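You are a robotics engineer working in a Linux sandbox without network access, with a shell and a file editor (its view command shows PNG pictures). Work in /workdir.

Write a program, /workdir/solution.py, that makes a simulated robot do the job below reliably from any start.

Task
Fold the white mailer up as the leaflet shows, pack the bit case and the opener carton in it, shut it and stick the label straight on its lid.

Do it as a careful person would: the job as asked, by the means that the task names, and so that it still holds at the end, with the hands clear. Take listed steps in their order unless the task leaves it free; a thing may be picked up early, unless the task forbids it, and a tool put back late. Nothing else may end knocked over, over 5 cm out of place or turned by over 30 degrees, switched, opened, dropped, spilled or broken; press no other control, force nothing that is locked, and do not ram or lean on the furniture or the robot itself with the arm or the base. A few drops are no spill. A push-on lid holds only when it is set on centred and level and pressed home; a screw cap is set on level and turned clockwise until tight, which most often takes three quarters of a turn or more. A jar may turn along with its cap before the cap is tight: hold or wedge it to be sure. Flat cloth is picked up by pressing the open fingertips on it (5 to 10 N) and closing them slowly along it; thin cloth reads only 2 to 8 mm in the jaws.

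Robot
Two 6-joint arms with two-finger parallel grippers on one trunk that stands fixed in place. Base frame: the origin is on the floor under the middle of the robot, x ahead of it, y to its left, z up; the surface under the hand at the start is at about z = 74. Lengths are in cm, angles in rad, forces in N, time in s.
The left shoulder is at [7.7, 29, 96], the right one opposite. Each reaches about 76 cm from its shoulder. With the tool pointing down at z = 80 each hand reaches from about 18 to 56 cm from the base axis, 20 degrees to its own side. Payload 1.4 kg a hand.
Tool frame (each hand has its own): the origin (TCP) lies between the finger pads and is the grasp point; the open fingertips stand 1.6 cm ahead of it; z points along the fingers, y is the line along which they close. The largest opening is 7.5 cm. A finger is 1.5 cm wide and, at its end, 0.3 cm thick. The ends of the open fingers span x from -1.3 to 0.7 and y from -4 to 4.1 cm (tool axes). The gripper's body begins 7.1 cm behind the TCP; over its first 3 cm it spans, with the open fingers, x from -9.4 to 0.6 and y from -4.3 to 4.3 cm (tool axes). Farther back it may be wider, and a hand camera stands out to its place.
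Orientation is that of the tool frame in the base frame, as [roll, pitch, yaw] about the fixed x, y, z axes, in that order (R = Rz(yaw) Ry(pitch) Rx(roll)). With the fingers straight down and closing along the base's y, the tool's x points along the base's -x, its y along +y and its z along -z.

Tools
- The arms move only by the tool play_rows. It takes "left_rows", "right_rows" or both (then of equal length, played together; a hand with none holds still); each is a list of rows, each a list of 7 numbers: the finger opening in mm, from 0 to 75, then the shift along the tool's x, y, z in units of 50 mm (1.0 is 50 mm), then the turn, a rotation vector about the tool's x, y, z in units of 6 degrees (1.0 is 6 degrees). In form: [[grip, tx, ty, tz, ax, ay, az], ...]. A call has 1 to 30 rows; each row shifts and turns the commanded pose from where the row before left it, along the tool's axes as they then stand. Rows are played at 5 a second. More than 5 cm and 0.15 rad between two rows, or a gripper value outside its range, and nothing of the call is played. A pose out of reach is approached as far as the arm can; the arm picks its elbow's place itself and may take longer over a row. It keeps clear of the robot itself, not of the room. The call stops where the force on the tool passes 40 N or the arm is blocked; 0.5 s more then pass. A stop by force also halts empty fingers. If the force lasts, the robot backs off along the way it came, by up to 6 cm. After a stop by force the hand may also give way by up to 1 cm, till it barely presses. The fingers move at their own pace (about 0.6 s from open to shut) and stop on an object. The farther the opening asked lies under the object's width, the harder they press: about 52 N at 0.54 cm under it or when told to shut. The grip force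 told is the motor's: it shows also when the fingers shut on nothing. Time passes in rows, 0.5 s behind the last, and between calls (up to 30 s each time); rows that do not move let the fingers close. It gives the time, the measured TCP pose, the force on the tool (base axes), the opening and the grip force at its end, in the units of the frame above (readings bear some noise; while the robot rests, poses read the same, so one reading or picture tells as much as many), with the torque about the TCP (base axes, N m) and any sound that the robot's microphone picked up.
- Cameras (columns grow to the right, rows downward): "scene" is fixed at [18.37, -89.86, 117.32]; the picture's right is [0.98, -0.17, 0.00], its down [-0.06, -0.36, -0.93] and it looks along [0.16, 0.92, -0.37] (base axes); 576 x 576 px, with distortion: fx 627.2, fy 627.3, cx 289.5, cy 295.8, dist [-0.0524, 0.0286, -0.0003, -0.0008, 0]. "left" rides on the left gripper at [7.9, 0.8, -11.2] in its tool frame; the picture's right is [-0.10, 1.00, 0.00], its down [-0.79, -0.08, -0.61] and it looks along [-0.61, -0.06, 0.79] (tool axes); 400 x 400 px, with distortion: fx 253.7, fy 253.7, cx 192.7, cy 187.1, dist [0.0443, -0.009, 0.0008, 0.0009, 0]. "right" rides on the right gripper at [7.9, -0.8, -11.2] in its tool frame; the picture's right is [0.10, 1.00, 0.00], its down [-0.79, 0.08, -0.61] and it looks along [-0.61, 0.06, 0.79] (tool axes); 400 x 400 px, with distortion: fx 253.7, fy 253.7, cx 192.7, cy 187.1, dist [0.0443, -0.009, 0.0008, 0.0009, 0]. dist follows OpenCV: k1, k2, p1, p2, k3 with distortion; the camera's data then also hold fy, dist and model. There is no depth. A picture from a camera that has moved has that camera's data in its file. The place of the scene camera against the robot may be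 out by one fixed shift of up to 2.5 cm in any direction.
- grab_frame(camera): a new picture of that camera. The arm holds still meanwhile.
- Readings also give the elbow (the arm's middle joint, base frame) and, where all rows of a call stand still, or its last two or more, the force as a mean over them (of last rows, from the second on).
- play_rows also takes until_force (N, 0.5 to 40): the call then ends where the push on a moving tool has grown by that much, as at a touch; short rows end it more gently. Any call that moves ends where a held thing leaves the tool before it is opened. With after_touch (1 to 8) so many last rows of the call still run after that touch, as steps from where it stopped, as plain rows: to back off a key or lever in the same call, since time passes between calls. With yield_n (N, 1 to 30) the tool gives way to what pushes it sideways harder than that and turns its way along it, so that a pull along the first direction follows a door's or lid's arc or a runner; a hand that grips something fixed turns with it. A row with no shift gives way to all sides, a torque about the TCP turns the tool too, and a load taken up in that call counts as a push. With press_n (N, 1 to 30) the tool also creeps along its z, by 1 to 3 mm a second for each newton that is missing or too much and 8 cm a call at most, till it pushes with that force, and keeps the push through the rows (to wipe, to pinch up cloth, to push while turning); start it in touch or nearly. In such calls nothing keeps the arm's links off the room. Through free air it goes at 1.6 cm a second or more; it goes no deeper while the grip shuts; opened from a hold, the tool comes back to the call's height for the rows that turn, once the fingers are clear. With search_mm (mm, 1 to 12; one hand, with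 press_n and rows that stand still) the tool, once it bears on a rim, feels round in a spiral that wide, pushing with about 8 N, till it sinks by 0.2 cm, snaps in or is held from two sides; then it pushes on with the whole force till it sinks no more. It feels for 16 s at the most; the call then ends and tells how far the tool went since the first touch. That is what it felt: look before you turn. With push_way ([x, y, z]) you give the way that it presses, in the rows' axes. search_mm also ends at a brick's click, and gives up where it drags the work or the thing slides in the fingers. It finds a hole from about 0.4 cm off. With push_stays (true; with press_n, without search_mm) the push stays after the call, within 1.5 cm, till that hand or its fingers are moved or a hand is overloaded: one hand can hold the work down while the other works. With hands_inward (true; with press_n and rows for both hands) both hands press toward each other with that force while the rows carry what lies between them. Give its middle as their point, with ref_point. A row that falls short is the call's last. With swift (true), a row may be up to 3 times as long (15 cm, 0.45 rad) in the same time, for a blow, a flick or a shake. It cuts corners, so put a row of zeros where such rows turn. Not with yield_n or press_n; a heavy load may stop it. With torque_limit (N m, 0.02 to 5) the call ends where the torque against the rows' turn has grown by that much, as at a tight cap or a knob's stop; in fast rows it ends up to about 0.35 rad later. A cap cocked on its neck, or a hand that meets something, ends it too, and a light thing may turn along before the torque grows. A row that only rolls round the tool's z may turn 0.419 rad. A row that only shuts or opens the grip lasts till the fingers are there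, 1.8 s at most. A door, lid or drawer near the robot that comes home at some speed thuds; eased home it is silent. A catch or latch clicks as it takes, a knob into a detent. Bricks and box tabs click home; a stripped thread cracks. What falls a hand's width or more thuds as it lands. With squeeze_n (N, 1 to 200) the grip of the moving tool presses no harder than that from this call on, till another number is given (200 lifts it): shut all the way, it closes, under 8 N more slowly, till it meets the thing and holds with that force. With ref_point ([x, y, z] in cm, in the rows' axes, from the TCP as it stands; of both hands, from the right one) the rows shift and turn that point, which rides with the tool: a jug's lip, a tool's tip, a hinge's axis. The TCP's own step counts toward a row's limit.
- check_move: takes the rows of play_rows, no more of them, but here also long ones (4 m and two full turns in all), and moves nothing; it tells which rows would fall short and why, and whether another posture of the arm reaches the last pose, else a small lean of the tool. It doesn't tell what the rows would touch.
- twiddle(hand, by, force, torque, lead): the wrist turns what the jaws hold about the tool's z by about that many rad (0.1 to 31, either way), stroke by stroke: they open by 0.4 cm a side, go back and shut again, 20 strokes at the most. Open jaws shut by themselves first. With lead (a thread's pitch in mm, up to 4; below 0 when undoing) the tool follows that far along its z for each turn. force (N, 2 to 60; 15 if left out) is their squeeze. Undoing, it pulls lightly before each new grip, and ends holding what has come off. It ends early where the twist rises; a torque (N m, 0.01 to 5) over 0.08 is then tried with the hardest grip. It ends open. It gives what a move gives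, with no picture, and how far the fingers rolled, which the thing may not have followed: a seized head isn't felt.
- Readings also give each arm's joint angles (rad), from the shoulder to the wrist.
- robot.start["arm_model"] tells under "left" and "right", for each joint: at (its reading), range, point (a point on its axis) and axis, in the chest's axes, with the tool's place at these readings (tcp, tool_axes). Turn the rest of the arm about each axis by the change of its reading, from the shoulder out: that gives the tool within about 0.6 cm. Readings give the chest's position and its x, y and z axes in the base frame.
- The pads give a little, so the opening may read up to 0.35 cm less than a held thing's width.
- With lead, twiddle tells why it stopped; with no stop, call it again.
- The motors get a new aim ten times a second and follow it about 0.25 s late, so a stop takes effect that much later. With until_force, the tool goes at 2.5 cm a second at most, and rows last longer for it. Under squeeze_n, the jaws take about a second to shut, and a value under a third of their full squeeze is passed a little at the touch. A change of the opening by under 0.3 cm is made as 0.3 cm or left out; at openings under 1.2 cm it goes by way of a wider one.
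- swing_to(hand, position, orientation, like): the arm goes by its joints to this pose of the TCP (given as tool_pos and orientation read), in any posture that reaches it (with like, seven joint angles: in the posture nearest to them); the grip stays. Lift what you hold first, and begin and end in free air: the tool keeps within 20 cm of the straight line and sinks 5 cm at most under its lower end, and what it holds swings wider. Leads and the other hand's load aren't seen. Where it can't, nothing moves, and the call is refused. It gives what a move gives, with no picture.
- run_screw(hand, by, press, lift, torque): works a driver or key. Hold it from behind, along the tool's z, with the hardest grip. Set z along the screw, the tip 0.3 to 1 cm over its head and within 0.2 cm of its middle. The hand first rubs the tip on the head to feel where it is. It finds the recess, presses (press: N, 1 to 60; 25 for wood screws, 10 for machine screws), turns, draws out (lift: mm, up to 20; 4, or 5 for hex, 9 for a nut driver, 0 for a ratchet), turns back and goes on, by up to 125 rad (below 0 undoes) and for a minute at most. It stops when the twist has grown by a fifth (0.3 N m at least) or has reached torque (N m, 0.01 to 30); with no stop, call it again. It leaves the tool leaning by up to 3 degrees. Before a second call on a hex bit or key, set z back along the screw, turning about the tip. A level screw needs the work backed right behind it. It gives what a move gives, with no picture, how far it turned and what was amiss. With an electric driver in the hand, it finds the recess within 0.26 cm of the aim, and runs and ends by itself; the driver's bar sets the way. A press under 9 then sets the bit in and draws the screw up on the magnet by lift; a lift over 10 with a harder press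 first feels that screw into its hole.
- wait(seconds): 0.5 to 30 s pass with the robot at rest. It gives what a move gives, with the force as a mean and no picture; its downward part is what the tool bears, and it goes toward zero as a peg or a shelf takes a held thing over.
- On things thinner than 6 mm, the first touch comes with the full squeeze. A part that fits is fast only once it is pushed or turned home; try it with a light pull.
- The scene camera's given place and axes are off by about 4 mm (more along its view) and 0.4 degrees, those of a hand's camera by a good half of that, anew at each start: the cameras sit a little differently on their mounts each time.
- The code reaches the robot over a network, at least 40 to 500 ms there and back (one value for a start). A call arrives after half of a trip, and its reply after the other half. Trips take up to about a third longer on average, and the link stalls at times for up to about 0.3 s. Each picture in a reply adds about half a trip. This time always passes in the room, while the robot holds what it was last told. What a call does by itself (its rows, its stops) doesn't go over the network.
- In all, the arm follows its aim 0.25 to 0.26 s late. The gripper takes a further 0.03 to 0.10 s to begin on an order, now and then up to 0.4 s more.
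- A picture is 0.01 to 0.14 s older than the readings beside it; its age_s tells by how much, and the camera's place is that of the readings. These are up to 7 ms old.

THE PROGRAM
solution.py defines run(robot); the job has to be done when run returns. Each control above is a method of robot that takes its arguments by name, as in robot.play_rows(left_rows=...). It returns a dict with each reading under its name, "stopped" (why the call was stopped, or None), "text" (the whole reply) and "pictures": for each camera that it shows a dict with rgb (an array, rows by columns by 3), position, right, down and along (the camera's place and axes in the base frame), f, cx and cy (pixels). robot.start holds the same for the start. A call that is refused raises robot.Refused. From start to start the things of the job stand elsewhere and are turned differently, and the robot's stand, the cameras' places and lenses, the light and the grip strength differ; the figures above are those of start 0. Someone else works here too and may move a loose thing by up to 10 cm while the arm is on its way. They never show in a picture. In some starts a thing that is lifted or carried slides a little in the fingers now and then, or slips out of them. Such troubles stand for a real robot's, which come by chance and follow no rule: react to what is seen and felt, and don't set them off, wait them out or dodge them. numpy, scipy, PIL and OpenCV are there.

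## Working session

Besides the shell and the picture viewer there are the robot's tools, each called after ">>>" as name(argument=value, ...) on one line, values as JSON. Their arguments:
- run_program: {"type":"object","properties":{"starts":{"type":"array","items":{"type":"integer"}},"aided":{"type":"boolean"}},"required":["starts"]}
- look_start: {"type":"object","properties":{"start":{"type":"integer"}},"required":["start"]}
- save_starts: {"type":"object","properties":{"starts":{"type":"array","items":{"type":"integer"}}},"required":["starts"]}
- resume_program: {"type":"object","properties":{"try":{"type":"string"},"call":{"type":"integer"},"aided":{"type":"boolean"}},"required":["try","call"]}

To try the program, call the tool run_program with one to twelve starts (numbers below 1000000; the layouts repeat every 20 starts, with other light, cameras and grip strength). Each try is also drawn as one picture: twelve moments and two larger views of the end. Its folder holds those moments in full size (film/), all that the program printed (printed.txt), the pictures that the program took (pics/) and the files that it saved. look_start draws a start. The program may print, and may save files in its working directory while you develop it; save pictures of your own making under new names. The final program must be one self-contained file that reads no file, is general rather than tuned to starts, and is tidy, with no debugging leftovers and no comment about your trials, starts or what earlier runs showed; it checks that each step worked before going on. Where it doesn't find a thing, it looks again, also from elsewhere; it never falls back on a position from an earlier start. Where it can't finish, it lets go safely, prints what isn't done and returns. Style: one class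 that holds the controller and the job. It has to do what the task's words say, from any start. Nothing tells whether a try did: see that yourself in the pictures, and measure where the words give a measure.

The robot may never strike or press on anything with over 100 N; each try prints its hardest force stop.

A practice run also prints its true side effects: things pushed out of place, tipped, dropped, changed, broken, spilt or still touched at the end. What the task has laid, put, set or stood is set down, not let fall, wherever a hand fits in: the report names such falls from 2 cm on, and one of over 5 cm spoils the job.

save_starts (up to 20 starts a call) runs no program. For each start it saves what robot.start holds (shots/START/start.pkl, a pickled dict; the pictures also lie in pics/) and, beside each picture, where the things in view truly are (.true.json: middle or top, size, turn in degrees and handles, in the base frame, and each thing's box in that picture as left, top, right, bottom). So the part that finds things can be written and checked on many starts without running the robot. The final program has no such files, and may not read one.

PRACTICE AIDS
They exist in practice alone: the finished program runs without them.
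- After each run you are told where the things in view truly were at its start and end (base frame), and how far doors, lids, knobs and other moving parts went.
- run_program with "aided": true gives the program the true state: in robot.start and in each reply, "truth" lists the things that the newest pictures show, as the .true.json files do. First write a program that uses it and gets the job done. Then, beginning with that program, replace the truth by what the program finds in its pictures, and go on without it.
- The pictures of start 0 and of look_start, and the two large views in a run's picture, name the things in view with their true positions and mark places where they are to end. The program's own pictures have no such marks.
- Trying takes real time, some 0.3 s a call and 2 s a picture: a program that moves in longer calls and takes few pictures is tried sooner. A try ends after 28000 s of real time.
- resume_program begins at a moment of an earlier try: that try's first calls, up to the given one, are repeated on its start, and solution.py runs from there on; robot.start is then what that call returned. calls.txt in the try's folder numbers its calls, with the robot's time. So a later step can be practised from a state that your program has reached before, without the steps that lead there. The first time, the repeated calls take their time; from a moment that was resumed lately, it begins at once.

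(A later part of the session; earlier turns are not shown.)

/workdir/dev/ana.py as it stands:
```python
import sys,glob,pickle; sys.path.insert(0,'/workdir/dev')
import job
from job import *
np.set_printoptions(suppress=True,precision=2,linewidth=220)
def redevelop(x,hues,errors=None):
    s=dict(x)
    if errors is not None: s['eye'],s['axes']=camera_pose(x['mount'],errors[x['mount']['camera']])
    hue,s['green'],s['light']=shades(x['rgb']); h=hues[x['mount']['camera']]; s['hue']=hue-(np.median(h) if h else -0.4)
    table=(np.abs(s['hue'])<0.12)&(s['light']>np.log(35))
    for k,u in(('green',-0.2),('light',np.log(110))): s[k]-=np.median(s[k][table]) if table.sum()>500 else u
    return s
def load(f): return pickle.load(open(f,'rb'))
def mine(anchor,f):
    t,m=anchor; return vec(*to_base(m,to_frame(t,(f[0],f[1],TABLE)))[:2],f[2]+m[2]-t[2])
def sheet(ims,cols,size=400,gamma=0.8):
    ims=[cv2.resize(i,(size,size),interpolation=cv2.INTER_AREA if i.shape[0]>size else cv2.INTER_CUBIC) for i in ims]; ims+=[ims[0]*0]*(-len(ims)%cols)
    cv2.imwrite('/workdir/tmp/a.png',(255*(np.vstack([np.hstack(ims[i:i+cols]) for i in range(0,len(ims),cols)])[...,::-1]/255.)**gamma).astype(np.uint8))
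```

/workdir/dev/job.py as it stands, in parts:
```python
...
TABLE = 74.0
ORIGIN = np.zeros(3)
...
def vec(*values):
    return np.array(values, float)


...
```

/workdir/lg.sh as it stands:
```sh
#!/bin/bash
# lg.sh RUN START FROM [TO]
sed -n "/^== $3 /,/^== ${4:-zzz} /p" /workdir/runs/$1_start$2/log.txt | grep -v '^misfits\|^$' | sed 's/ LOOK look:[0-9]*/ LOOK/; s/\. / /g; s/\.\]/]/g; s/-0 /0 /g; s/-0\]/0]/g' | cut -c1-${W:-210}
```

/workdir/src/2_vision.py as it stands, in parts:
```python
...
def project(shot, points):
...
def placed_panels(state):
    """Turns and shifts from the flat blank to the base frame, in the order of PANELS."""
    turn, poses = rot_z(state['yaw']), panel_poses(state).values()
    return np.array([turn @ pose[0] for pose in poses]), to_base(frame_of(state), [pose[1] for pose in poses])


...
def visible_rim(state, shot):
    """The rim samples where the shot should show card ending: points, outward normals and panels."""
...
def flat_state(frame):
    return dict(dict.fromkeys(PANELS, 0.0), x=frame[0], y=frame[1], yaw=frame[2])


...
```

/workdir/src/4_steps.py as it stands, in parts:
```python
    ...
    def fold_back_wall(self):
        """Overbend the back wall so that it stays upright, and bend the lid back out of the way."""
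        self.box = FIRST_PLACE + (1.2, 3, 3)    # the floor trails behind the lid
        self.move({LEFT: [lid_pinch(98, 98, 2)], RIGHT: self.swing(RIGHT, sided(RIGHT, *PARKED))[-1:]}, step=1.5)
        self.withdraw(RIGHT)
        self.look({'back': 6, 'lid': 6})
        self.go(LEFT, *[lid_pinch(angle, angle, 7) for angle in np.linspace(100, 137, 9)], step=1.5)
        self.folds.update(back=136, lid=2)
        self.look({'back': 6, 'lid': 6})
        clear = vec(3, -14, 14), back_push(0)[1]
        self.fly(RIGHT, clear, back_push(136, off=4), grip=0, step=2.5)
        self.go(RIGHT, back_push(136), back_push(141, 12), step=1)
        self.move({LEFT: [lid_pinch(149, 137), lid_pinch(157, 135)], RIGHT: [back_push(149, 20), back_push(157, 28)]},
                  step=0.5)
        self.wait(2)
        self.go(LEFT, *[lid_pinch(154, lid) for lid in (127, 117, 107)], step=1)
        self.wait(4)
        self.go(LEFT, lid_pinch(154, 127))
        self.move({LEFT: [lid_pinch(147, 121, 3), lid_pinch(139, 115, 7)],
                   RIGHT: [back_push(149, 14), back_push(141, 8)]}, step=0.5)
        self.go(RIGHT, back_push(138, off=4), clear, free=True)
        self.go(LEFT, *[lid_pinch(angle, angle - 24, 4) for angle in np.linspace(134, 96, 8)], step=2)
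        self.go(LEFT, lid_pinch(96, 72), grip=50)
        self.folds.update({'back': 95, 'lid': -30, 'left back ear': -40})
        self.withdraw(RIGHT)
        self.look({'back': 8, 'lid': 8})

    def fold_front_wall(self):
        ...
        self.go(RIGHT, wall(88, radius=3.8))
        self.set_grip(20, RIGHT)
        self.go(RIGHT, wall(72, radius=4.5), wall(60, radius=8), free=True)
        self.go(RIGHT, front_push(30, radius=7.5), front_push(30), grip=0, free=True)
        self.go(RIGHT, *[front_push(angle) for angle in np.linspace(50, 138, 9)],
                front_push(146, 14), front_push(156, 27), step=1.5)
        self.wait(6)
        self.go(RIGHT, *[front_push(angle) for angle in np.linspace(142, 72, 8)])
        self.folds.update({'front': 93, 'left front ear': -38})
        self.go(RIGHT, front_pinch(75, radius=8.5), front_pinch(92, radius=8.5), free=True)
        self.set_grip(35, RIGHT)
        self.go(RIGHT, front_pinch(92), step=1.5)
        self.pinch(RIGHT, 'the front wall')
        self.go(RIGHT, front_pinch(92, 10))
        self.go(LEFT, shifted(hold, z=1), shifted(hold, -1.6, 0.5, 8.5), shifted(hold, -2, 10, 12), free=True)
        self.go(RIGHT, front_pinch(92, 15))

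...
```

```bash
cd /workdir && ./lg.sh 103 1 left | tail -32; echo; ./lg.sh 103 8 back | tail -42
```

```text
218 [328] raise_flap:1228 L[-1.3 20.8 0.6] e[0.2 0.2 -0.3] F[3 3 -2] o0.0 | Louter 3 box[-0.5 -1  -1.8]t4
219 [330] raise_flap:1229 R[-5.1 -4.6 3.2] e[0.3 -0.1 -0.1] F[-3 -5 20] o0.24 | front 89 Ltop 5 Linner 5 box[ 0.4 -0.3 -1.8]
220 [331] raise_flap:1230 L[-1.3 20.6 1.3] e[0.2 0.5 -0.5] F[3 5 -2] o0.0 | Louter 5 Ltop 9 Linner 8
223 LOOK [41.4  3.6  6.5] {'front': 89, 'back': 81, 'lid': -25, 'Lfe': 83, 'Lbe': 83, 'Lwing': 11, 'Louter': 5, 'Ltop': 9, 'Linner': 8, 'Rfe': -30, 'Rbe': -41}
224 [334] raise_flap:1233 L[-1.4 13.5 8.6] e[0.1 0.2 -0.1] F[0 1 -2] o0.0 | Lfe 87 Louter 58 Ltop 13 box[0 0 0]
225 [336] roll_flap:1238 L[-0.6 15.3 8 ] e[-0.2 -0.1 -0.1] F[-3 2 1] o6.48 | Louter 70 Ltop 10 Linner 4
226 [338] roll_flap:1239 L[-0.2 7.6 6.1] e[0.1 0.3 0.1] F[-3 3 4] o6.48 | Lfe 90 Lbe 90 Louter 90 Ltop 66 Linner 24
227 [339] roll_flap:1244 L[-0.6 6.7 5.4] e[0.4 -0.2 0.3] F[0 2 2] o5.97 | Ltop 69 Linner 31
228 [340] roll_flap:1244 L[-0.5 6.8 4.4] e[0.5 -0.4 0.4] F[-3 4 4] o5.09 | Ltop 72 Linner 47
229 [341] roll_flap:1244 L[-0.5 7 3.6] e[0.5 -0.5 0.4] F[-2 1 3] o4.59 | Ltop 75 Linner 57
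230 [342] roll_flap:1244 L[-0.5 7.5 3 ] e[0.5 -0.4 0.4] F[-1 3 3] o3.86 | back 82 Ltop 78 Linner 69
231 [344] roll_flap:1244 L[-0.5 8.2 2.7] e[0.5 -0.1 0.2] F[3 -2 1] o2.88 | Ltop 79 Linner 80
232 [345] roll_flap:1245 L[-0.6 8.7 2.7] e[0.4 0.1 0.3] F[0 5 6] o0.98 | Ltop 67 Linner 113
233 [347] roll_flap:1246 L[-0.6 8.7 2.7] e[0.4 -0.3 0.3] F[-2 2 0] o0.83 | Ltop 61 Linner 118
234 [348] roll_flap:1247 L[-0.5 8.8 2.7] e[0.5 -0.2 0.3] F[0 -1 4] o0.86 
235 [350] roll_flap:1248 L[-0.4 9 1.6] e[0.6 0 0.2] F[-4 0 19] o0.91 | Ltop 80 Linner 100
236 [350] roll_flap:1249 L[-0.9 9.3 1.2] e[0 0 0] F[-3 3 1] o2.83  !! stopped in row 2 (left hand): the force on the tool passed its limit at 46 N (the readings are from after the stop); the commanded pose is n
 line 1261, in fold_side
    self.roll_flap(hand)
    ~~~~~~~~~~~~~~^^^^^^
  File "/workdir/dev/job.py", line 1249, in roll_flap
    self.go(hand, side_pinch(hand, 2.4), grip=35, squeeze_n=200)
    ~~~~~~~^^^^^^^^^^^^^^^^^^^^^^^^^^^^^^^^^^^^^^^^^^^^^^^^^^^^^
  File "/workdir/dev/job.py", line 825, in go
    self.move({hand: ways}, **options)
    ~~~~~~~~~^^^^^^^^^^^^^^^^^^^^^^^^^
  File "/workdir/dev/job.py", line 819, in move
    self.expect(not stop or (free and stop == 'out of reach'), f'a move was stopped ({stop})')
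    ~~~~~~~~~~~^^^^^^^^^^^^^^^^^^^^^^^^^^^^^^^^^^^^^^^^^^^^^^^^^^^^^^^^^^^^^^^^^^^^^^^^^^^^^^^
  File "/workdir/dev/job.py", line 720, in expect
    raise RuntimeError(complaint)
RuntimeError: a move was stopped (stopped in row 2 (left hand): the force on the tool passed its limit at 46 N (the readings are from after the stop); the commanded pose is now the measured one)

== back call 114
115 [224] fold_back_wall:1115 L[3 5.9 12.7] e[-0.7 -0.6 0.2] F[-4 -1 4] o0.24 R[-2.9 -35.8 18.1] e[0.1 0.2 0.1] F[-4 2 -2] o5.05 | back 82 lid 14 Lfe 2 Louter 2 box[-3.1 -1.3 -1.4]t2
116 [226] fold_back_wall:1116 R[-1.1 -20.8 15.3] e[-0.1 0.2 0.3] F[2 -1 2] o7.51 | box[-3.1 -1.2 -1.4]t2
119 LOOK [37.4  4.2  9.6] {'back': 81, 'lid': 14, 'Lfe': 2, 'Lwing': 5, 'Louter': 2}
120 [231] fold_back_wall:1118 L[-3.8 6.5 8.8] e[0 0 0.1] F[2 0 5] o0.22 | back 135 lid 2 Lwing 5 Louter 0 box[ 0.1 -0.2 -0.7]
123 LOOK [37.5  4   8.9] {'back': 135, 'lid': 2, 'Lwing': 4}
124 [236] fold_back_wall:1122 R[4.5 -2.6 6.5] e[0.1 -0.1 -0.1] F[-8 -4 0] o0.0 | box[0 0 0]
125 [239] fold_back_wall:1123 R[1.7 -2.8 3.3] e[0 -0.3 -0.5] F[-1 -3 12] o0.0 | back 140 lid -3 Lbe -6 Rbe -5
126 [241] fold_back_wall:1124 L[-4.5 6.6 7.7] e[0.3 0.1 0.8] F[-18 13 10] o0.24 R[0.8 -3.1 1.9] e[0 -0.6 -0.7] F[8 -1 31] o0.0 | back 147 lid -9 Lbe -20 Rbe -20
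127 [244] fold_back_wall:1126 | back 154 lid -17 Lbe -44 Rbe -44
128 [246] fold_back_wall:1127 L[-2.5 6.7 8.5] e[-0.4 0.2 -0.3] F[-2 -2 -7] o0.24 | back 160 lid -54 Lbe -71 Lwing 3 Rbe -71 box[-0.2  0   0.7]
129 [251] fold_back_wall:1128 
130 [252] fold_back_wall:1129 L[-4.5 6.6 7.4] e[-0.5 0.1 -0.5] F[-2 1 6] o0.22 | back 162 lid -38 Lbe -78 Rbe -78
131 [254] fold_back_wall:1130 L[-2.6 6.6 9.2] e[-0.6 0.1 -0.7] F[-2 0 0] o0.22 R[1.2 -2.9 2.9] e[-0.5 -0.4 -0.9] F[-3 0 1] o0.0 | back 151 Lbe -52 Rbe -52 box[0  -0.1 -0.4]
132 [257] fold_back_wall:1132 R[3 -13.8 13.7] e[0 0.2 -0.3] F[0 0 0] o0.0 | lid -36 Lbe -48 Rbe -48
133 [260] fold_back_wall:1133 L[6.6 6.4 12.2] e[0 -0.1 -0.1] F[-5 0 4] o0.22 | back 104 lid -33 Lbe -42 Rbe -42 box[ 0.5 -0.4 -1.1]
134 [262] fold_back_wall:1134 L[6.6 6.4 12.2] e[0 -0.1 -0.1] F[-1 0 -1] o5.02 | back 95 lid -30 Lwing 10
135 [263] fold_back_wall:1136 R[-1.1 -21 15 ] e[-0.1 0 0 ] F[5 0 0] o7.45 
138 LOOK [38.1  3.7  8.2] {'back': 95, 'lid': -30, 'Lbe': -42, 'Lwing': 10, 'Rbe': -42}
== front call 138
139 [267] fold_front_wall:1153 L[7 6.6 12.3] e[0.1 0.1 0 ] F[-6 1 0] o5.02 | back 93 box[0  0  0.1]
140 [268] fold_front_wall:1154 L[7.1 6.5 12.2] e[0.1 0 0 ] F[1 0 2] o0.22 | back 95 lid -25 Lwing 5
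141 [272] fold_front_wall:1155 R[-9.6 -5.9 6.9] e[0 0 0] F[0 0 2] o7.45  !! out of reach right hand out of reach, approached as far as the arm can: row 12 (row 12: the arm would meet the robot's body; short by 
142 [274] fold_front_wall:1156 L[7 6.4 18.7] e[0.1 -0.1 -0.4] F[-1 -1 -2] o0.22 | back 81 box[ 0.5  0  -0.2]t15
143 [276] fold_front_wall:1157 R[-6.7 -5 3.6] e[0 0 0] F[-1 -1 3] o7.45 | back 77 lid -28 box[ 0.9 0  -0.4]t22
144 [278] fold_front_wall:1158 L[7 6.5 13.1] e[0 0 0.1] F[1 0 1] o0.22 | back 93 lid -26 box[ 0.1  0.1 -0.4]t3
145 [279] fold_front_wall:1160 R[-7 -4.9 3.2] e[0 0.1 0 ] F[1 -1 4] o4.94 | box[ 0   0.1 -0.4]t3
146 [280] fold_front_wall:1160 R[-7.4 -4.9 2.8] e[0 0.1 0 ] F[1 0 3] o2.46 | box[ 0   0.1 -0.4]t3
147 [281] fold_front_wall:1160 R[-7.8 -4.9 2.5] e[0 0.1 0.1] F[1 1 2] o0.0 | box[ 0   0.1 -0.4]t3
Traceback (most recent call last):
  File "/workdir/dev/dbg.py", line 113, in run_stages
    j.stage=name; j.save(name); f()
                                ~^^
  File "/workdir/dev/job.py", line 1161, in fold_front_wall
    self.expect(self.holds(RIGHT), 'the right hand missed the front wall')
    ~~~~~~~~~~~^^^^^^^^^^^^^^^^^^^^^^^^^^^^^^^^^^^^^^^^^^^^^^^^^^^^^^^^^^^
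  File "/workdir/dev/job.py", line 720, in expect
    raise RuntimeError(complaint)
RuntimeError: the right hand missed the front wall
```

```bash
cd /workdir && W=330 ./lg.sh 103 2 clear | tail -22; grep -h "out of reach" runs/103_start8/log.txt | cut -c1-420; ls runs/*/look_*.pkl | sed 's/\/look.*//' | uniq -c; cat dev/dry.py
```

```text
25 [33] find:978 L[8.7 35.5 11.4] e[0.1 -0.1 -0.2] F[5 -2 -1] o7.5 
found bit case [33.5 29.9 -3.9] error [-0.13, -0.13] 0.8 pictures 1
27 [35] pick:1002 L[5.9 37.2 5.9] e[-0.1 0.2 -0.1] F[3 0 -1] o7.5 
29 [37] pick:1005 L[6 37 0.9] e[0 -0.1 0.2] F[-2 0 1] o7.5 
30 [40] pick:1006 L[6 37 0.9] e[0 0 0.2] F[-1 0 1] o4.77 
31 [41] clear_table:1032 L[6 36.9 3.7] e[0 -0.1 0 ] F[0 -1 -3] o4.77 
32 [43] clear_table:1033 L[14.1 41.5 3.7] e[0 0 0] F[1 0 0] o2.98  !! stopped in row 4 (left hand): the held thing left the tool; the commanded pose is now the measured one stopped in row 4 (left hand): the held thing left the tool; the commanded pose is now the measured one
33 [44] clear_table:1033 L[13.9 41.4 3.7] e[-0.1 0 0 ] F[-2 1 0] o1.48 
34 [46] set_down:1012 L[13.6 41.4 1.6] e[-0.3 0 1 ] F[-4 0 31] o0.0 
Traceback (most recent call last):
  File "/workdir/dev/dbg.py", line 113, in run_stages
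    j.stage=name; j.save(name); f()
                                ~^^
  File "/workdir/dev/job.py", line 1034, in clear_table
    self.set_down(name, axes, site, 0)
    ~~~~~~~~~~~~~^^^^^^^^^^^^^^^^^^^^^
  File "/workdir/dev/job.py", line 1013, in set_down
    self.expect(self.holds(LEFT, size[1] - 0.5, size[1] + 0.3), f'the {name} slipped from the fingers')
    ~~~~~~~~~~~^^^^^^^^^^^^^^^^^^^^^^^^^^^^^^^^^^^^^^^^^^^^^^^^^^^^^^^^^^^^^^^^^^^^^^^^^^^^^^^^^^^^^^^^
  File "/workdir/dev/job.py", line 720, in expect
    raise RuntimeError(complaint)
RuntimeError: the bit case slipped from the fingers
79 [143] survey:939 L[-9.1 19.7 20.3] e[0. 0. 0.] F[0 -1 1] o7.48 R[-6.2 -21.5 20. ] e[0. 0. 0.] F[0 -1 1] o7.51  !! out of reach left hand out of reach, approached as far as the arm can: row 12 (row 12: the arm would meet the robot's body; short by 0.6 cm and
141 [272] fold_front_wall:1155 R[-9.6 -5.9 6.9] e[0. 0. 0.] F[0 0 2] o7.45  !! out of reach right hand out of reach, approached as far as the arm can: row 12 (row 12: the arm would meet the robot's body; short by 1.6 cm an
      1 runs/097_start12
      1 runs/097_start19
      3 runs/099_start12
      3 runs/099_start19
     15 runs/102_start19
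      7 runs/103_start1
     19 runs/103_start19
      3 runs/103_start8
"""dry run: reach and clearance of every row over the 20 layouts"""
import sys; sys.path.insert(0,'/workdir/dev')
import numpy as np, pickle, job, collections
from job import *
import plan
from lay import truth
np.set_printoptions(suppress=True,precision=1,linewidth=200)
EASEL=[((57.5,17),(61.4,-24)),((57.9,15),(62.5,-27)),((69.6,12),(61.4,-28.6)),((72.5,16),(70.4,-28)),((62.9,40),(65,-2.5)),((56.8,17),(69,-23.6)),((68.6,21),(78.6,-19)),((67.5,13),(68,-29)),((59,3),(64.6,-39)),((66,1.4),(69.6,-41)),((62.5,19),(60,-24)),((67,29),(76,-12)),((75,41),(72.5,-1)),((60,13),(63.6,-30)),((59.3,14),(60,-28.6)),((74.6,11),(70,-31)),((61,16),(65.7,-27.5)),((64,21),(60,-22)),((60,16),(64.3,-26)),((75,16),(68,-27))]
def hull(h,p,R,g): return plan.Hand(h,p+R@TIP-TABLE*EZ,R,int(round(g/15)*15),(0,0,0))
def boxdist(P,frame,half,top):
    Q=(P-[frame[0],frame[1],0])@rot_z(frame[2]); return np.maximum(np.maximum(np.abs(Q[:,0])-half[0],np.abs(Q[:,1])-half[1]),Q[:,2]-top).min()
class Dry(MailerJob):
    def __init__(s,n,every=2):
        st=pickle.load(open(f'/workdir/shots/{n}/start.pkl','rb')); s.T=T=truth(n); s.n=n; s.every=every
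        class Rb: start=st
        super().__init__(Rb); m=T['white mailer']; s.true0=vec(*m['centre'][:2],wrap(m['yaw']+90,180))
        s.real={k:vec(*T[k]['centre'][:2],T[k]['yaw']) for k in ITEMS}; l=T['label']; s.lab=vec(*l['centre'][:2],l['yaw']+90)
        s.feeder=vec(*to_base(s.lab,(4.3,0,0))[:2],s.lab[2]); s.worst={}; s.stage=''; s.rows=collections.Counter(); s.calls=0; s.poses=[]; s.busy=None; s.hulls={}; s.time=0
    def read_pose(s,h): return s.commanded[h] if h in s.commanded else super().read_pose(h)
    def note(s,kind,v,info):
        k=(s.stage,kind)
        if v<s.worst.get(k,(99,))[0]: s.worst[k]=(round(float(v),1),s.n,info)
    def play(s,path,**o):
        s.calls+=1; s.time+=0.8
        import inspect; ln,fn=[(f.lineno,f.function) for f in inspect.stack(0)[1:9] if f.function not in('move','go','both','fly','press','set_grip','pinch','withdraw')][0]
        for i,poses in enumerate(path):
            n=len(list(s.rows_to(poses).values())[0]); s.rows[s.stage]+=n; s.time+=0.2*n
            for h,(p,R) in poses.items():
                q,m=inverse(h,p,R); j=np.argmin(np.minimum(q-JOINT_RANGE[:,0],JOINT_RANGE[:,1]-q)); s.note('reach',np.degrees(m),f'{h[0]}{ln}:{i}/{len(path)}j{j+1}')
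                if i==len(path)-1: s.poses.append((s.stage,h,p,R))
            if i%s.every and i!=len(path)-1: continue
            for h in HANDS:
                if h in poses or h not in s.hulls: s.hulls[h]=hull(h,*s.commanded[h],s.grips[h])
            for h in poses:
                a=s.hulls[h]; P=np.vstack(a.P); tag=f'{h[0]}{ln}:{i}/{len(path)}'; W=np.vstack(a.P[:13])
                s.note('plate',np.maximum(W[:,0]-16,W[:,2]-12.5).min()+0.8,tag); s.note('table',np.vstack(a.P[6:])[:,2].min(),tag)
                if s.stage!='label' or h==LEFT: s.note('feeder',boxdist(P,s.feeder,(6.7,6),7.5),tag)
                else: s.note('feeder',boxdist(np.vstack(a.P[6:]),s.feeder,(6,6),7.5),tag)
                A,B=np.array(EASEL[s.n],float); t=(B-A)/np.linalg.norm(B-A); u=(P[:,:2]-A)@t; d=(P[:,:2]-A)@[t[1],-t[0]]+0.3*P[:,2]
                s.note('easel',np.maximum(np.maximum(d,np.maximum(-u,u-np.linalg.norm(B-A))),P[:,2]-30).min(),tag)
                if s.swung and s.boxcheck and s.stage not in('prepare','clear','centre','survey'):
                    T,S=placed_panels(dict(s.folds,x=s.box[0],y=s.box[1],yaw=s.box[2])); X=np.einsum('nij,nj->ni',T[RIM_PANEL],RIM_POINTS)+S[RIM_PANEL]-TABLE*EZ
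                    dd=a.dist(X[X[:,2]>0.4] if (X[:,2]>0.4).any() else X[:1]-99); s.note(f'box{h[0]}{ln}',dd[0],tag+dd[1])
                for k,f in s.real.items():
                    if k!=s.busy and not(fn=='pick' and k==s.last): s.note('item',boxdist(P,f,SIZES[k]/2,1.9),tag)
            P=np.vstack(s.hulls[RIGHT].P); Q=np.vstack(s.hulls[LEFT].P)
            if P[:,1].max()>Q[:,1].min()-3: s.note('hands',s.hulls[LEFT].dist(P[P[:,1]>Q[:,1].min()-3])[0],f'{ln}:{i}/{len(path)}')
        s.swung=False
    swung=False; boxcheck=len(sys.argv)>3
    def swing(s,*a,**k): s.swung=True; return super().swing(*a,**k)
    def holds(s,*a): return True
    def expect(s,*a): pass
    def opening(s,h): return 4.8
    def wait(s,t): s.time+=t
    def look(s,*a,**k): pass
    def look_flat(s): s.withdraw(*HANDS)
    def develop(s,*a): pass
    def find_blank(s,*a): s.box=s.true0.copy()
    def survey(s,stations):
        frame = vec(np.clip(s.box[0], 30, 36), np.clip(s.box[1], -8, 8), 0)
        for st in stations: s.both(lambda hand: s.swing(hand, sided(hand, *st), frame),grip=75, step=4, free=True, frame=frame)
    def shoot(s,c): return s
    def pick(s,name,*a):
        s.busy=None; return super().pick(name,*a)
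    def pinch(s,h,what,*a,**k):
        if what[4:] in ITEMS: s.busy=what[4:]
        super().pinch(h,what,*a,**k)
    def set_down(s,name,axes,frame,level):
        super().set_down(name,axes,frame,level); s.busy=None
        if level: s.real.pop(name)
        else: s.real[name]=frame.copy()
def _spot(s,name): s.last=name; return (s.lab if name=='label' else s.real[name]).copy(),0
job.spot=_spot
LIMIT=dict(reach=10,plate=1.5,table=1,feeder=2,easel=2,item=1,hands=1.5)
def run(starts,upto=None,cls=Dry,every=2,quiet=False):
    W=collections.defaultdict(list)
    for n in starts:
        d=cls(n,every)
        for name,f in d.stages():
            d.stage=name; f()
            if name==upto: break
        for k,v in d.worst.items(): W[k].append(v)
    if not quiet:
        print('time',round(d.time),'calls',d.calls,dict(d.rows))
        for k,v in W.items():
            bad=sorted(x for x in v if x[0]<LIMIT.get(k[1],1.5))
            if bad: print(k,len(bad),*[f'{a}@{b}[{c}]' for a,b,c in bad[:5]])
    return d,W
if __name__=='__main__':
    run(eval(sys.argv[1]),sys.argv[2] if len(sys.argv)>2 else None)
```

```bash
cd /workdir && cat > dev/lk.py <<'EOF'
from ana import *
def shots_of(d): return [redevelop(x,d['hues']) for x in d['shots']]
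def draw(shot,state,col=(255,0,0),im=None,scale=1):
    im=cv2.resize(shot['rgb'],None,fx=scale,fy=scale,interpolation=cv2.INTER_CUBIC) if im is None else im
    st=dict(flat_state(ORIGIN),**state); p=visible_rim(st,shot)[0]
    for u in (project(shot,p)+0.5)*scale-0.5: cv2.circle(im,(int(u[0]*8),int(u[1]*8)),6,col,-1,cv2.LINE_AA,3)
    return im
def crop(shot,state,im):
    if shot['mount']['camera']!='scene': return im
    k=im.shape[0]/576; c=project(shot,vec(state['x'],state['y'],TABLE+4)); r=int(shot['f']*27/np.linalg.norm(shot['eye']-(state['x'],state['y'],TABLE)))
    x,y=np.clip(c,r,576-r).astype(int); return im[int((y-r)*k):int((y+r)*k),int((x-r)*k):int((x+r)*k)]
if __name__=='__main__':
    ims=[]
    for f in sys.argv[1:]:
        d=load(f); print(f,d['where'])
        for s in shots_of(d): ims.append(crop(s,d['truth'],draw(s,d['truth'])))
    sheet(ims,6,330)
EOF
cd dev && python lk.py ../runs/103_start19/look_{108,112,127,143,165,177,185,203}.pkl
```

```text
../runs/103_start19/look_108.pkl dump:69
../runs/103_start19/look_112.pkl dump:69
../runs/103_start19/look_127.pkl dump:69
../runs/103_start19/look_143.pkl dump:69
../runs/103_start19/look_165.pkl dump:69
../runs/103_start19/look_177.pkl dump:69
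../runs/103_start19/look_185.pkl dump:69
../runs/103_start19/look_203.pkl dump:69
```

View /workdir/tmp/a.png

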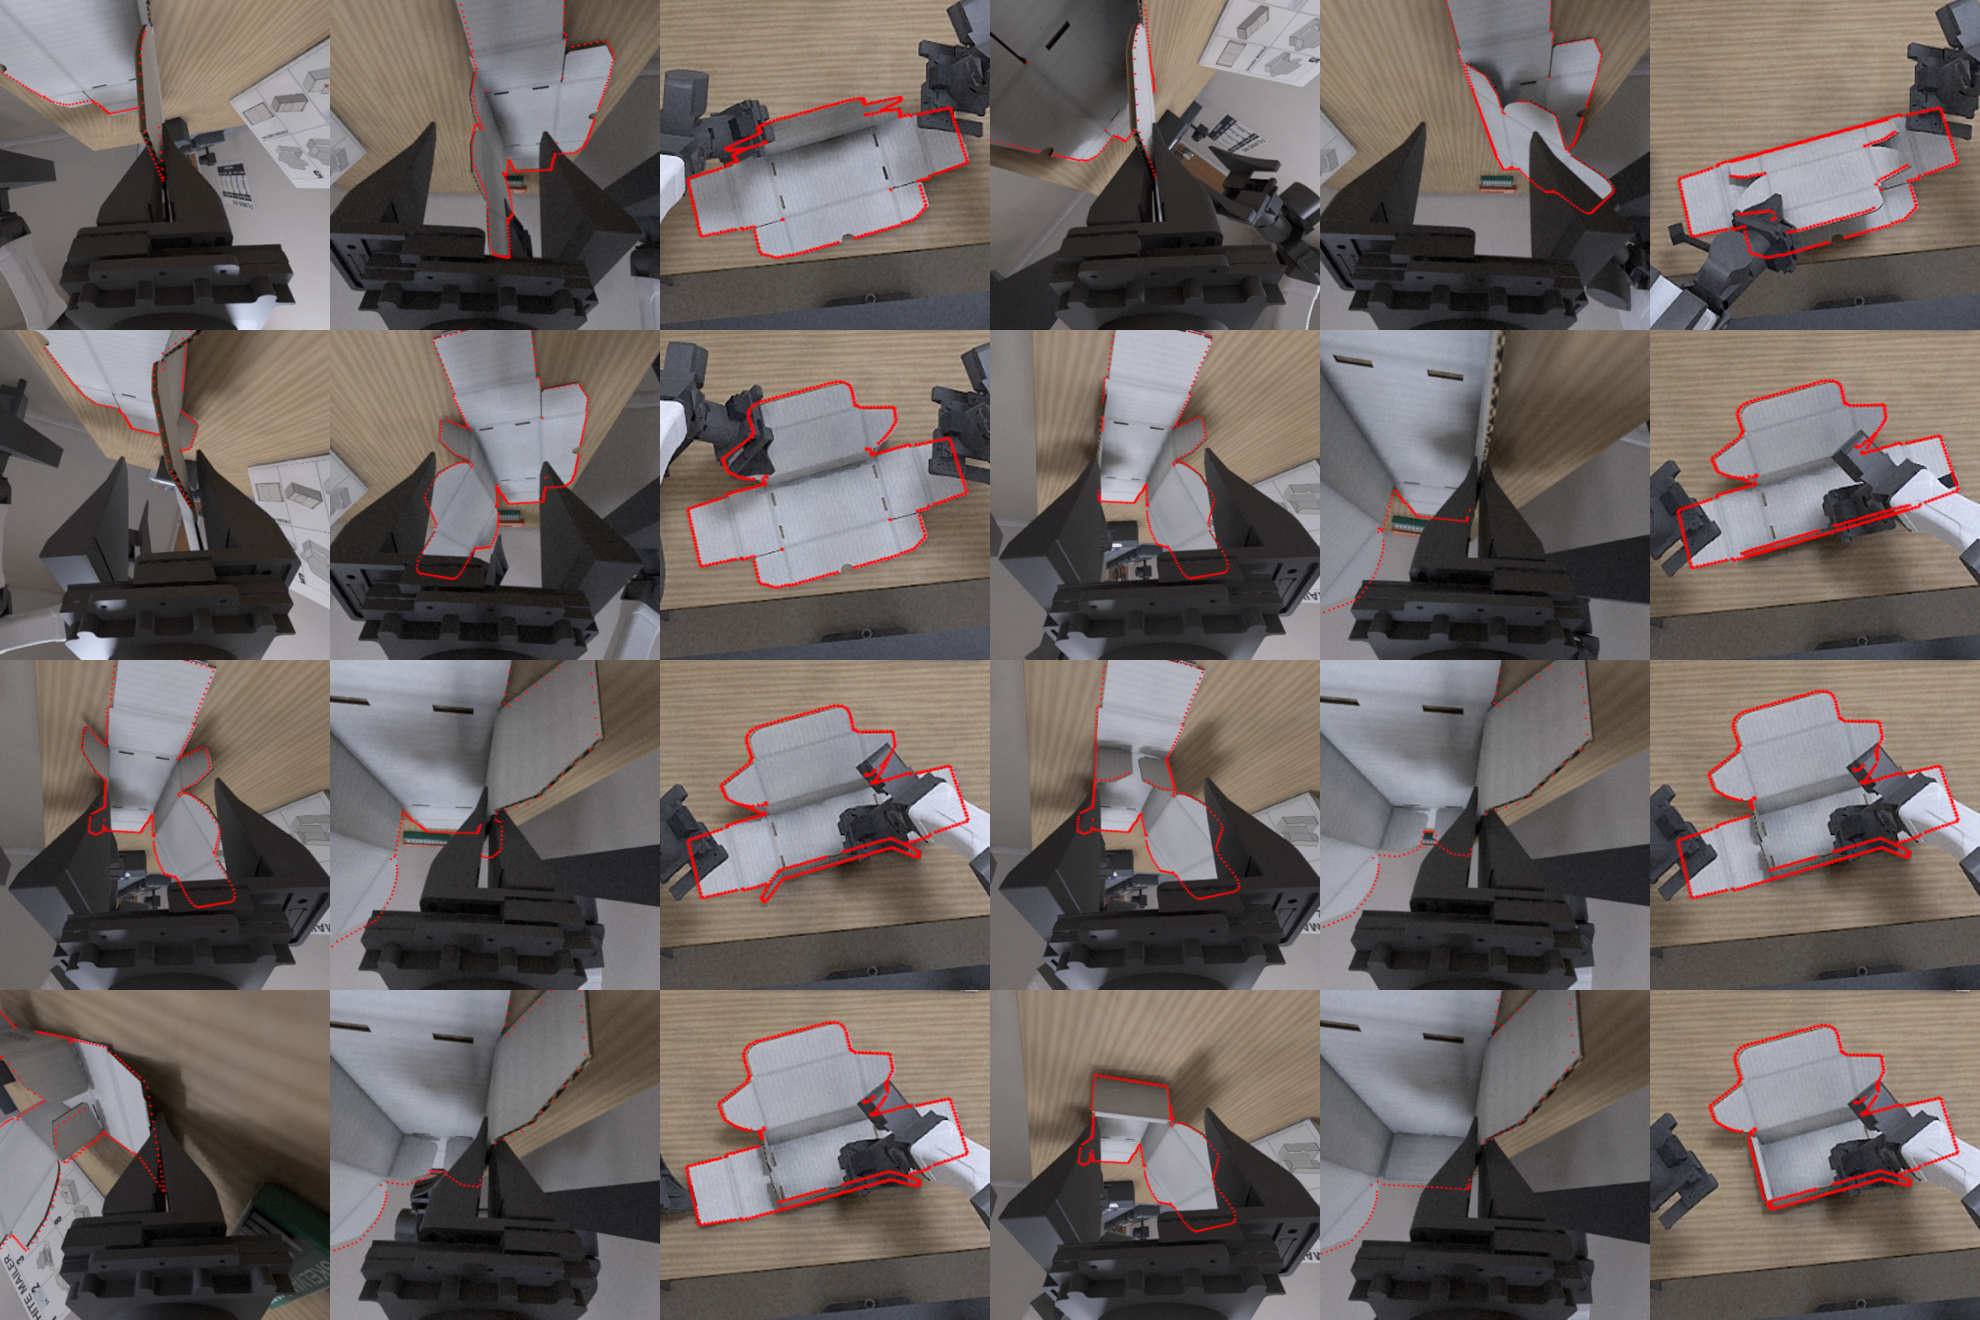

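```bash
cd /workdir/dev && sed -i 's/sheet(ims,6,330)/sheet(ims,6,250)/' lk.py && python lk.py ../runs/103_start19/look_{226,234,252,260,278,318,331,346}.pkl >/dev/null
cat > ev.py <<'EOF'
from lk import *
import time
SH=lambda k:k.replace('left ','L').replace('right ','R').replace('front ear','fe').replace('back ear','be')
for f in sorted(glob.glob('../runs/103_start*/look_*.pkl')):
    d=load(f); T=d['truth']; P=d['prior']
    print(f[8:].replace('start','').replace('look_','')[:-4],d['stage'],' '.join(f'{SH(k)}{P[k]-T[k]:+.1f}' if k in('x','y','yaw') else f'{SH(k)}{P[k]-T[k]:+.0f}' for k in T if k in('x','y','yaw') or abs(P[k]-T[k])>4))
EOF
python ev.py
```

```text
103_1/146 back back+11 lid-8 x+2.8 y+2.4 yaw+1.5
103_1/150 back x-0.3 y+0.5 yaw+0.7
103_1/165 back Lwing-6 Rbe+42 x-0.7 y+0.4 yaw-0.0
103_1/181 front front+4 x-2.6 y-1.2 yaw+0.4
103_1/203 left Rfe+38 x+0.0 y+0.0 yaw+0.0
103_1/215 left back+9 x+0.0 y+0.0 yaw+0.0
103_1/223 left Rfe-8 x-0.4 y+0.2 yaw+1.8
103_19/108 back back+5 x+1.8 y+1.7 yaw+1.2
103_19/112 back x-0.4 y+0.3 yaw+0.1
103_19/127 back Lwing-7 Rbe+42 x-0.4 y+0.3 yaw-0.0
103_19/143 front x-1.2 y-0.6 yaw-0.7
103_19/165 left Rfe+39 x+0.0 y+0.0 yaw+0.0
103_19/177 left back+8 x+0.0 y+0.0 yaw+0.0
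103_19/185 left Rfe-8 x-0.2 y+0.3 yaw+0.8
103_19/203 left x-0.1 y-0.1 yaw-0.1
103_19/214 right x+0.1 y-0.3 yaw-0.6
103_19/226 right x-0.1 y+0.0 yaw+0.0
103_19/234 right x+0.2 y-0.1 yaw+0.2
103_19/252 right x-0.2 y-0.1 yaw-0.2
103_19/260 tuck x+0.1 y-0.2 yaw+0.1
103_19/278 case x+0.0 y-0.4 yaw-0.2
103_19/301 carton x+0.0 y+0.0 yaw-0.0
103_19/318 wings x+0.0 y+0.0 yaw+0.0
103_19/331 wings x+0.2 y-0.1 yaw-3.0
103_19/346 shut lid-7 tuck+4 x+0.3 y-1.3 yaw-4.1
103_19/363 label lid+40 tuck+40 Lwing-8 x-0.2 y+0.3 yaw-4.8
103_8/119 back back+10 lid-6 x+2.8 y+1.8 yaw+1.4
103_8/123 back x-0.1 y+0.2 yaw+0.7
103_8/138 back Lwing-6 Rbe+42 x-0.6 y+0.3 yaw+0.7
```

View /workdir/tmp/a.png

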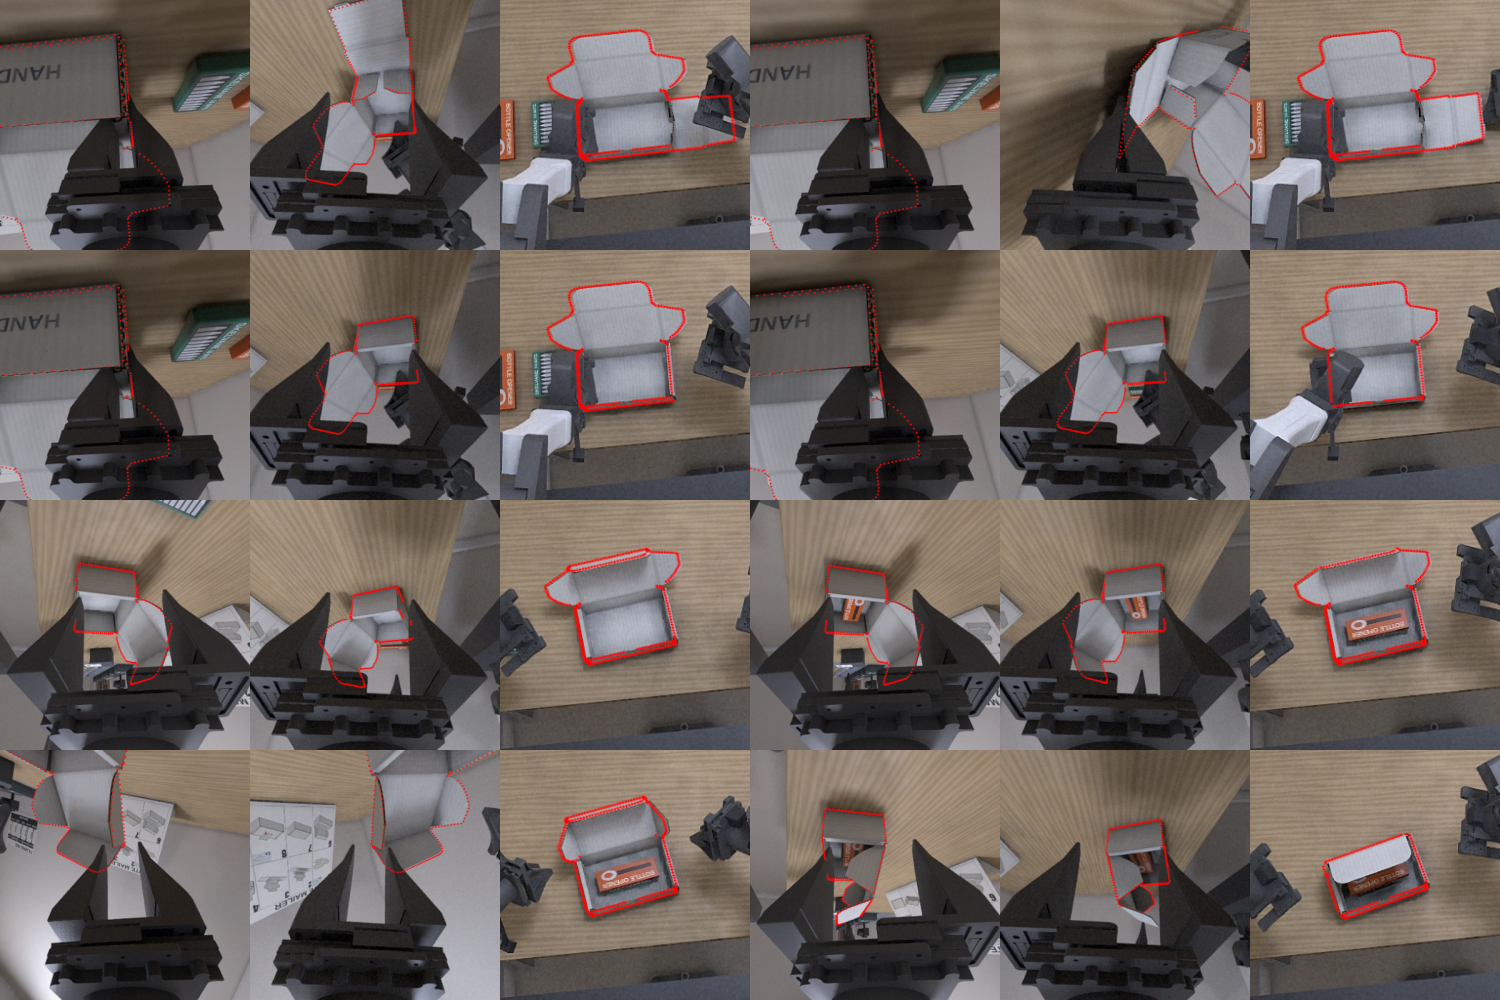

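```bash
cd /workdir/dev && cat > st.py <<'EOF'
from lk import *
CORN=np.vstack([np.c_[o,np.full(len(o),CARD/2)] for *_,o in PANELS.values()]); IDX=np.concatenate([[i]*len(p[3]) for i,p in enumerate(PANELS.values())])
def sil(shot,st):
    T,S=placed_panels(st); X=np.einsum('nij,nj->ni',T[IDX],CORN)+S[IDX]; loc=(X-shot['eye'])@shot['axes']
    if loc[:,2].min()<3: return None
    p=project(shot,X); m=np.zeros(shot['hue'].shape,np.uint8)
    for i in range(len(PANELS)): cv2.fillConvexPoly(m,(p[IDX==i]*8).astype(np.int32),1,shift=3)
    return m
def table(shot):
    h,w=shot['hue'].shape; v,u=np.mgrid[:h,:w]; r=np.stack([(u-shot['cx'])/shot['f'],(v-shot['cy'])/shot['fy'],np.ones((h,w))],-1)@shot['axes'].T
    t=(TABLE-shot['eye'][2])/np.minimum(r[...,2],-1e-3); P=shot['eye']+t[...,None]*r
    return (P[...,0]>22)&(P[...,0]<56)&(np.abs(P[...,1])<40)
if __name__=='__main__':
  for run in ('103_start1','103_start8','103_start19'):
    for cams in (HANDS,('scene',)):
        A,B=[],[]
        for f in sorted(glob.glob(f'../runs/{run}/look_*.pkl')):
            d=load(f); st=dict(flat_state(ORIGIN),**d['truth'])
            for s in shots_of(d):
                if s['mount']['camera'] not in cams: continue
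                m=sil(s,st)
                if m is None: continue
                t=table(s); 
                if cams==HANDS: t[150:]=0
                a=(cv2.erode(m,np.ones((7,7),np.uint8))>0)&t; b=(cv2.dilate(m,np.ones((7,7),np.uint8))==0)&(cv2.dilate(m,np.ones((61,61),np.uint8))>0)&t
                A.append(np.c_[s['hue'][a],s['light'][a]]); B.append(np.c_[s['hue'][b],s['light'][b]])
        A,B=np.vstack(A),np.vstack(B); print(run,cams[0])
        for lo,hi in ((-1.3,-0.9),(-0.9,-0.6),(-0.6,-0.3),(-0.3,0),(0,0.3),(0.3,1)):
            a=A[(A[:,1]>lo)&(A[:,1]<=hi),0]; b=B[(B[:,1]>lo)&(B[:,1]<=hi),0]
            print('  ',lo,hi,f'card {len(a)/len(A):.2f}',np.percentile(a,[5,50,95]) if len(a) else '',f'back {len(b)/len(B):.2f}',np.percentile(b,[5,50,90]) if len(b) else '')
EOF
python st.py
```

```text
103_start1 left
   -1.3 -0.9 card 0.01 [-0.03  0.34  0.41] back 0.01 [-0.19 -0.07  0.03]
   -0.9 -0.6 card 0.02 [0.13 0.31 0.43] back 0.04 [-0.17 -0.09  0.03]
   -0.6 -0.3 card 0.06 [0.2  0.33 0.45] back 0.13 [-0.13 -0.04  0.03]
   -0.3 0 card 0.14 [0.29 0.37 0.45] back 0.41 [-0.04  0.    0.05]
   0 0.3 card 0.24 [0.4  0.43 0.47] back 0.38 [-0.01  0.03  0.07]
   0.3 1 card 0.54 [0.43 0.45 0.48] back 0.00 
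103_start1 scene
   -1.3 -0.9 card 0.04 [0.15 0.37 0.51] back 0.01 [-0.2   0.16  0.86]
   -0.9 -0.6 card 0.07 [0.15 0.31 0.48] back 0.04 [-0.15 -0.07  0.06]
   -0.6 -0.3 card 0.10 [0.21 0.37 0.53] back 0.19 [-0.1  -0.04  0.65]
   -0.3 0 card 0.19 [0.33 0.41 0.46] back 0.44 [-0.06 -0.01  0.02]
   0 0.3 card 0.20 [0.41 0.44 0.48] back 0.27 [-0.03  0.01  0.05]
   0.3 1 card 0.31 [0.45 0.46 0.47] back 0.01 [0.43 0.44 0.46]
103_start8 left
   -1.3 -0.9 card 0.00 [-0.03  0.01  0.09] back 0.00 
   -0.9 -0.6 card 0.00 [-0.12  0.08  0.29] back 0.00 
   -0.6 -0.3 card 0.01 [0.16 0.3  0.44] back 0.03 [-0.1  -0.03  0.05]
   -0.3 0 card 0.04 [0.24 0.37 0.45] back 0.67 [-0.09 -0.02  0.03]
   0 0.3 card 0.18 [0.34 0.41 0.46] back 0.30 [-0.03  0.02  0.05]
   0.3 1 card 0.77 [0.4  0.43 0.48] back 0.00 [0.39 0.39 0.39]
103_start8 scene
   -1.3 -0.9 card 0.01 [-0.02  0.3   0.36] back 0.01 [0.24 0.8  0.89]
   -0.9 -0.6 card 0.03 [0.19 0.34 0.4 ] back 0.01 [-0.07  0.09  0.6 ]
   -0.6 -0.3 card 0.04 [0.3  0.35 0.41] back 0.22 [-0.08 -0.01  0.62]
   -0.3 0 card 0.17 [0.3  0.36 0.44] back 0.64 [-0.06 -0.    0.04]
   0 0.3 card 0.56 [0.35 0.41 0.47] back 0.07 [-0.    0.04  0.14]
   0.3 1 card 0.19 [0.41 0.46 0.46] back 0.05 [0.37 0.42 0.46]
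103_start19 left
   -1.3 -0.9 card 0.01 [-0.26  0.15  0.5 ] back 0.05 [-0.23 -0.13 -0.  ]
   -0.9 -0.6 card 0.03 [-0.06  0.24  0.52] back 0.11 [-0.18 -0.11 -0.01]
   -0.6 -0.3 card 0.14 [0.17 0.25 0.42] back 0.22 [-0.13 -0.05  0.03]
   -0.3 0 card 0.28 [0.25 0.31 0.43] back 0.38 [-0.05  0.01  0.06]
   0 0.3 card 0.30 [0.27 0.41 0.47] back 0.22 [-0.02  0.03  0.07]
   0.3 1 card 0.24 [0.43 0.44 0.47] back 0.00 [0.02 0.03 0.04]
103_start19 scene
   -1.3 -0.9 card 0.04 [0.04 0.46 0.54] back 0.07 [-0.17  0.43  0.51]
   -0.9 -0.6 card 0.05 [0.23 0.45 0.52] back 0.09 [-0.14  0.22  0.49]
   -0.6 -0.3 card 0.06 [0.2  0.39 0.51] back 0.13 [-0.12 -0.03  0.46]
   -0.3 0 card 0.14 [0.22 0.37 0.47] back 0.40 [-0.04  0.01  0.06]
   0 0.3 card 0.40 [0.37 0.41 0.45] back 0.26 [-0.02  0.03  0.07]
   0.3 1 card 0.28 [0.39 0.42 0.45] back 0.03 [0.41 0.45 0.46]
```

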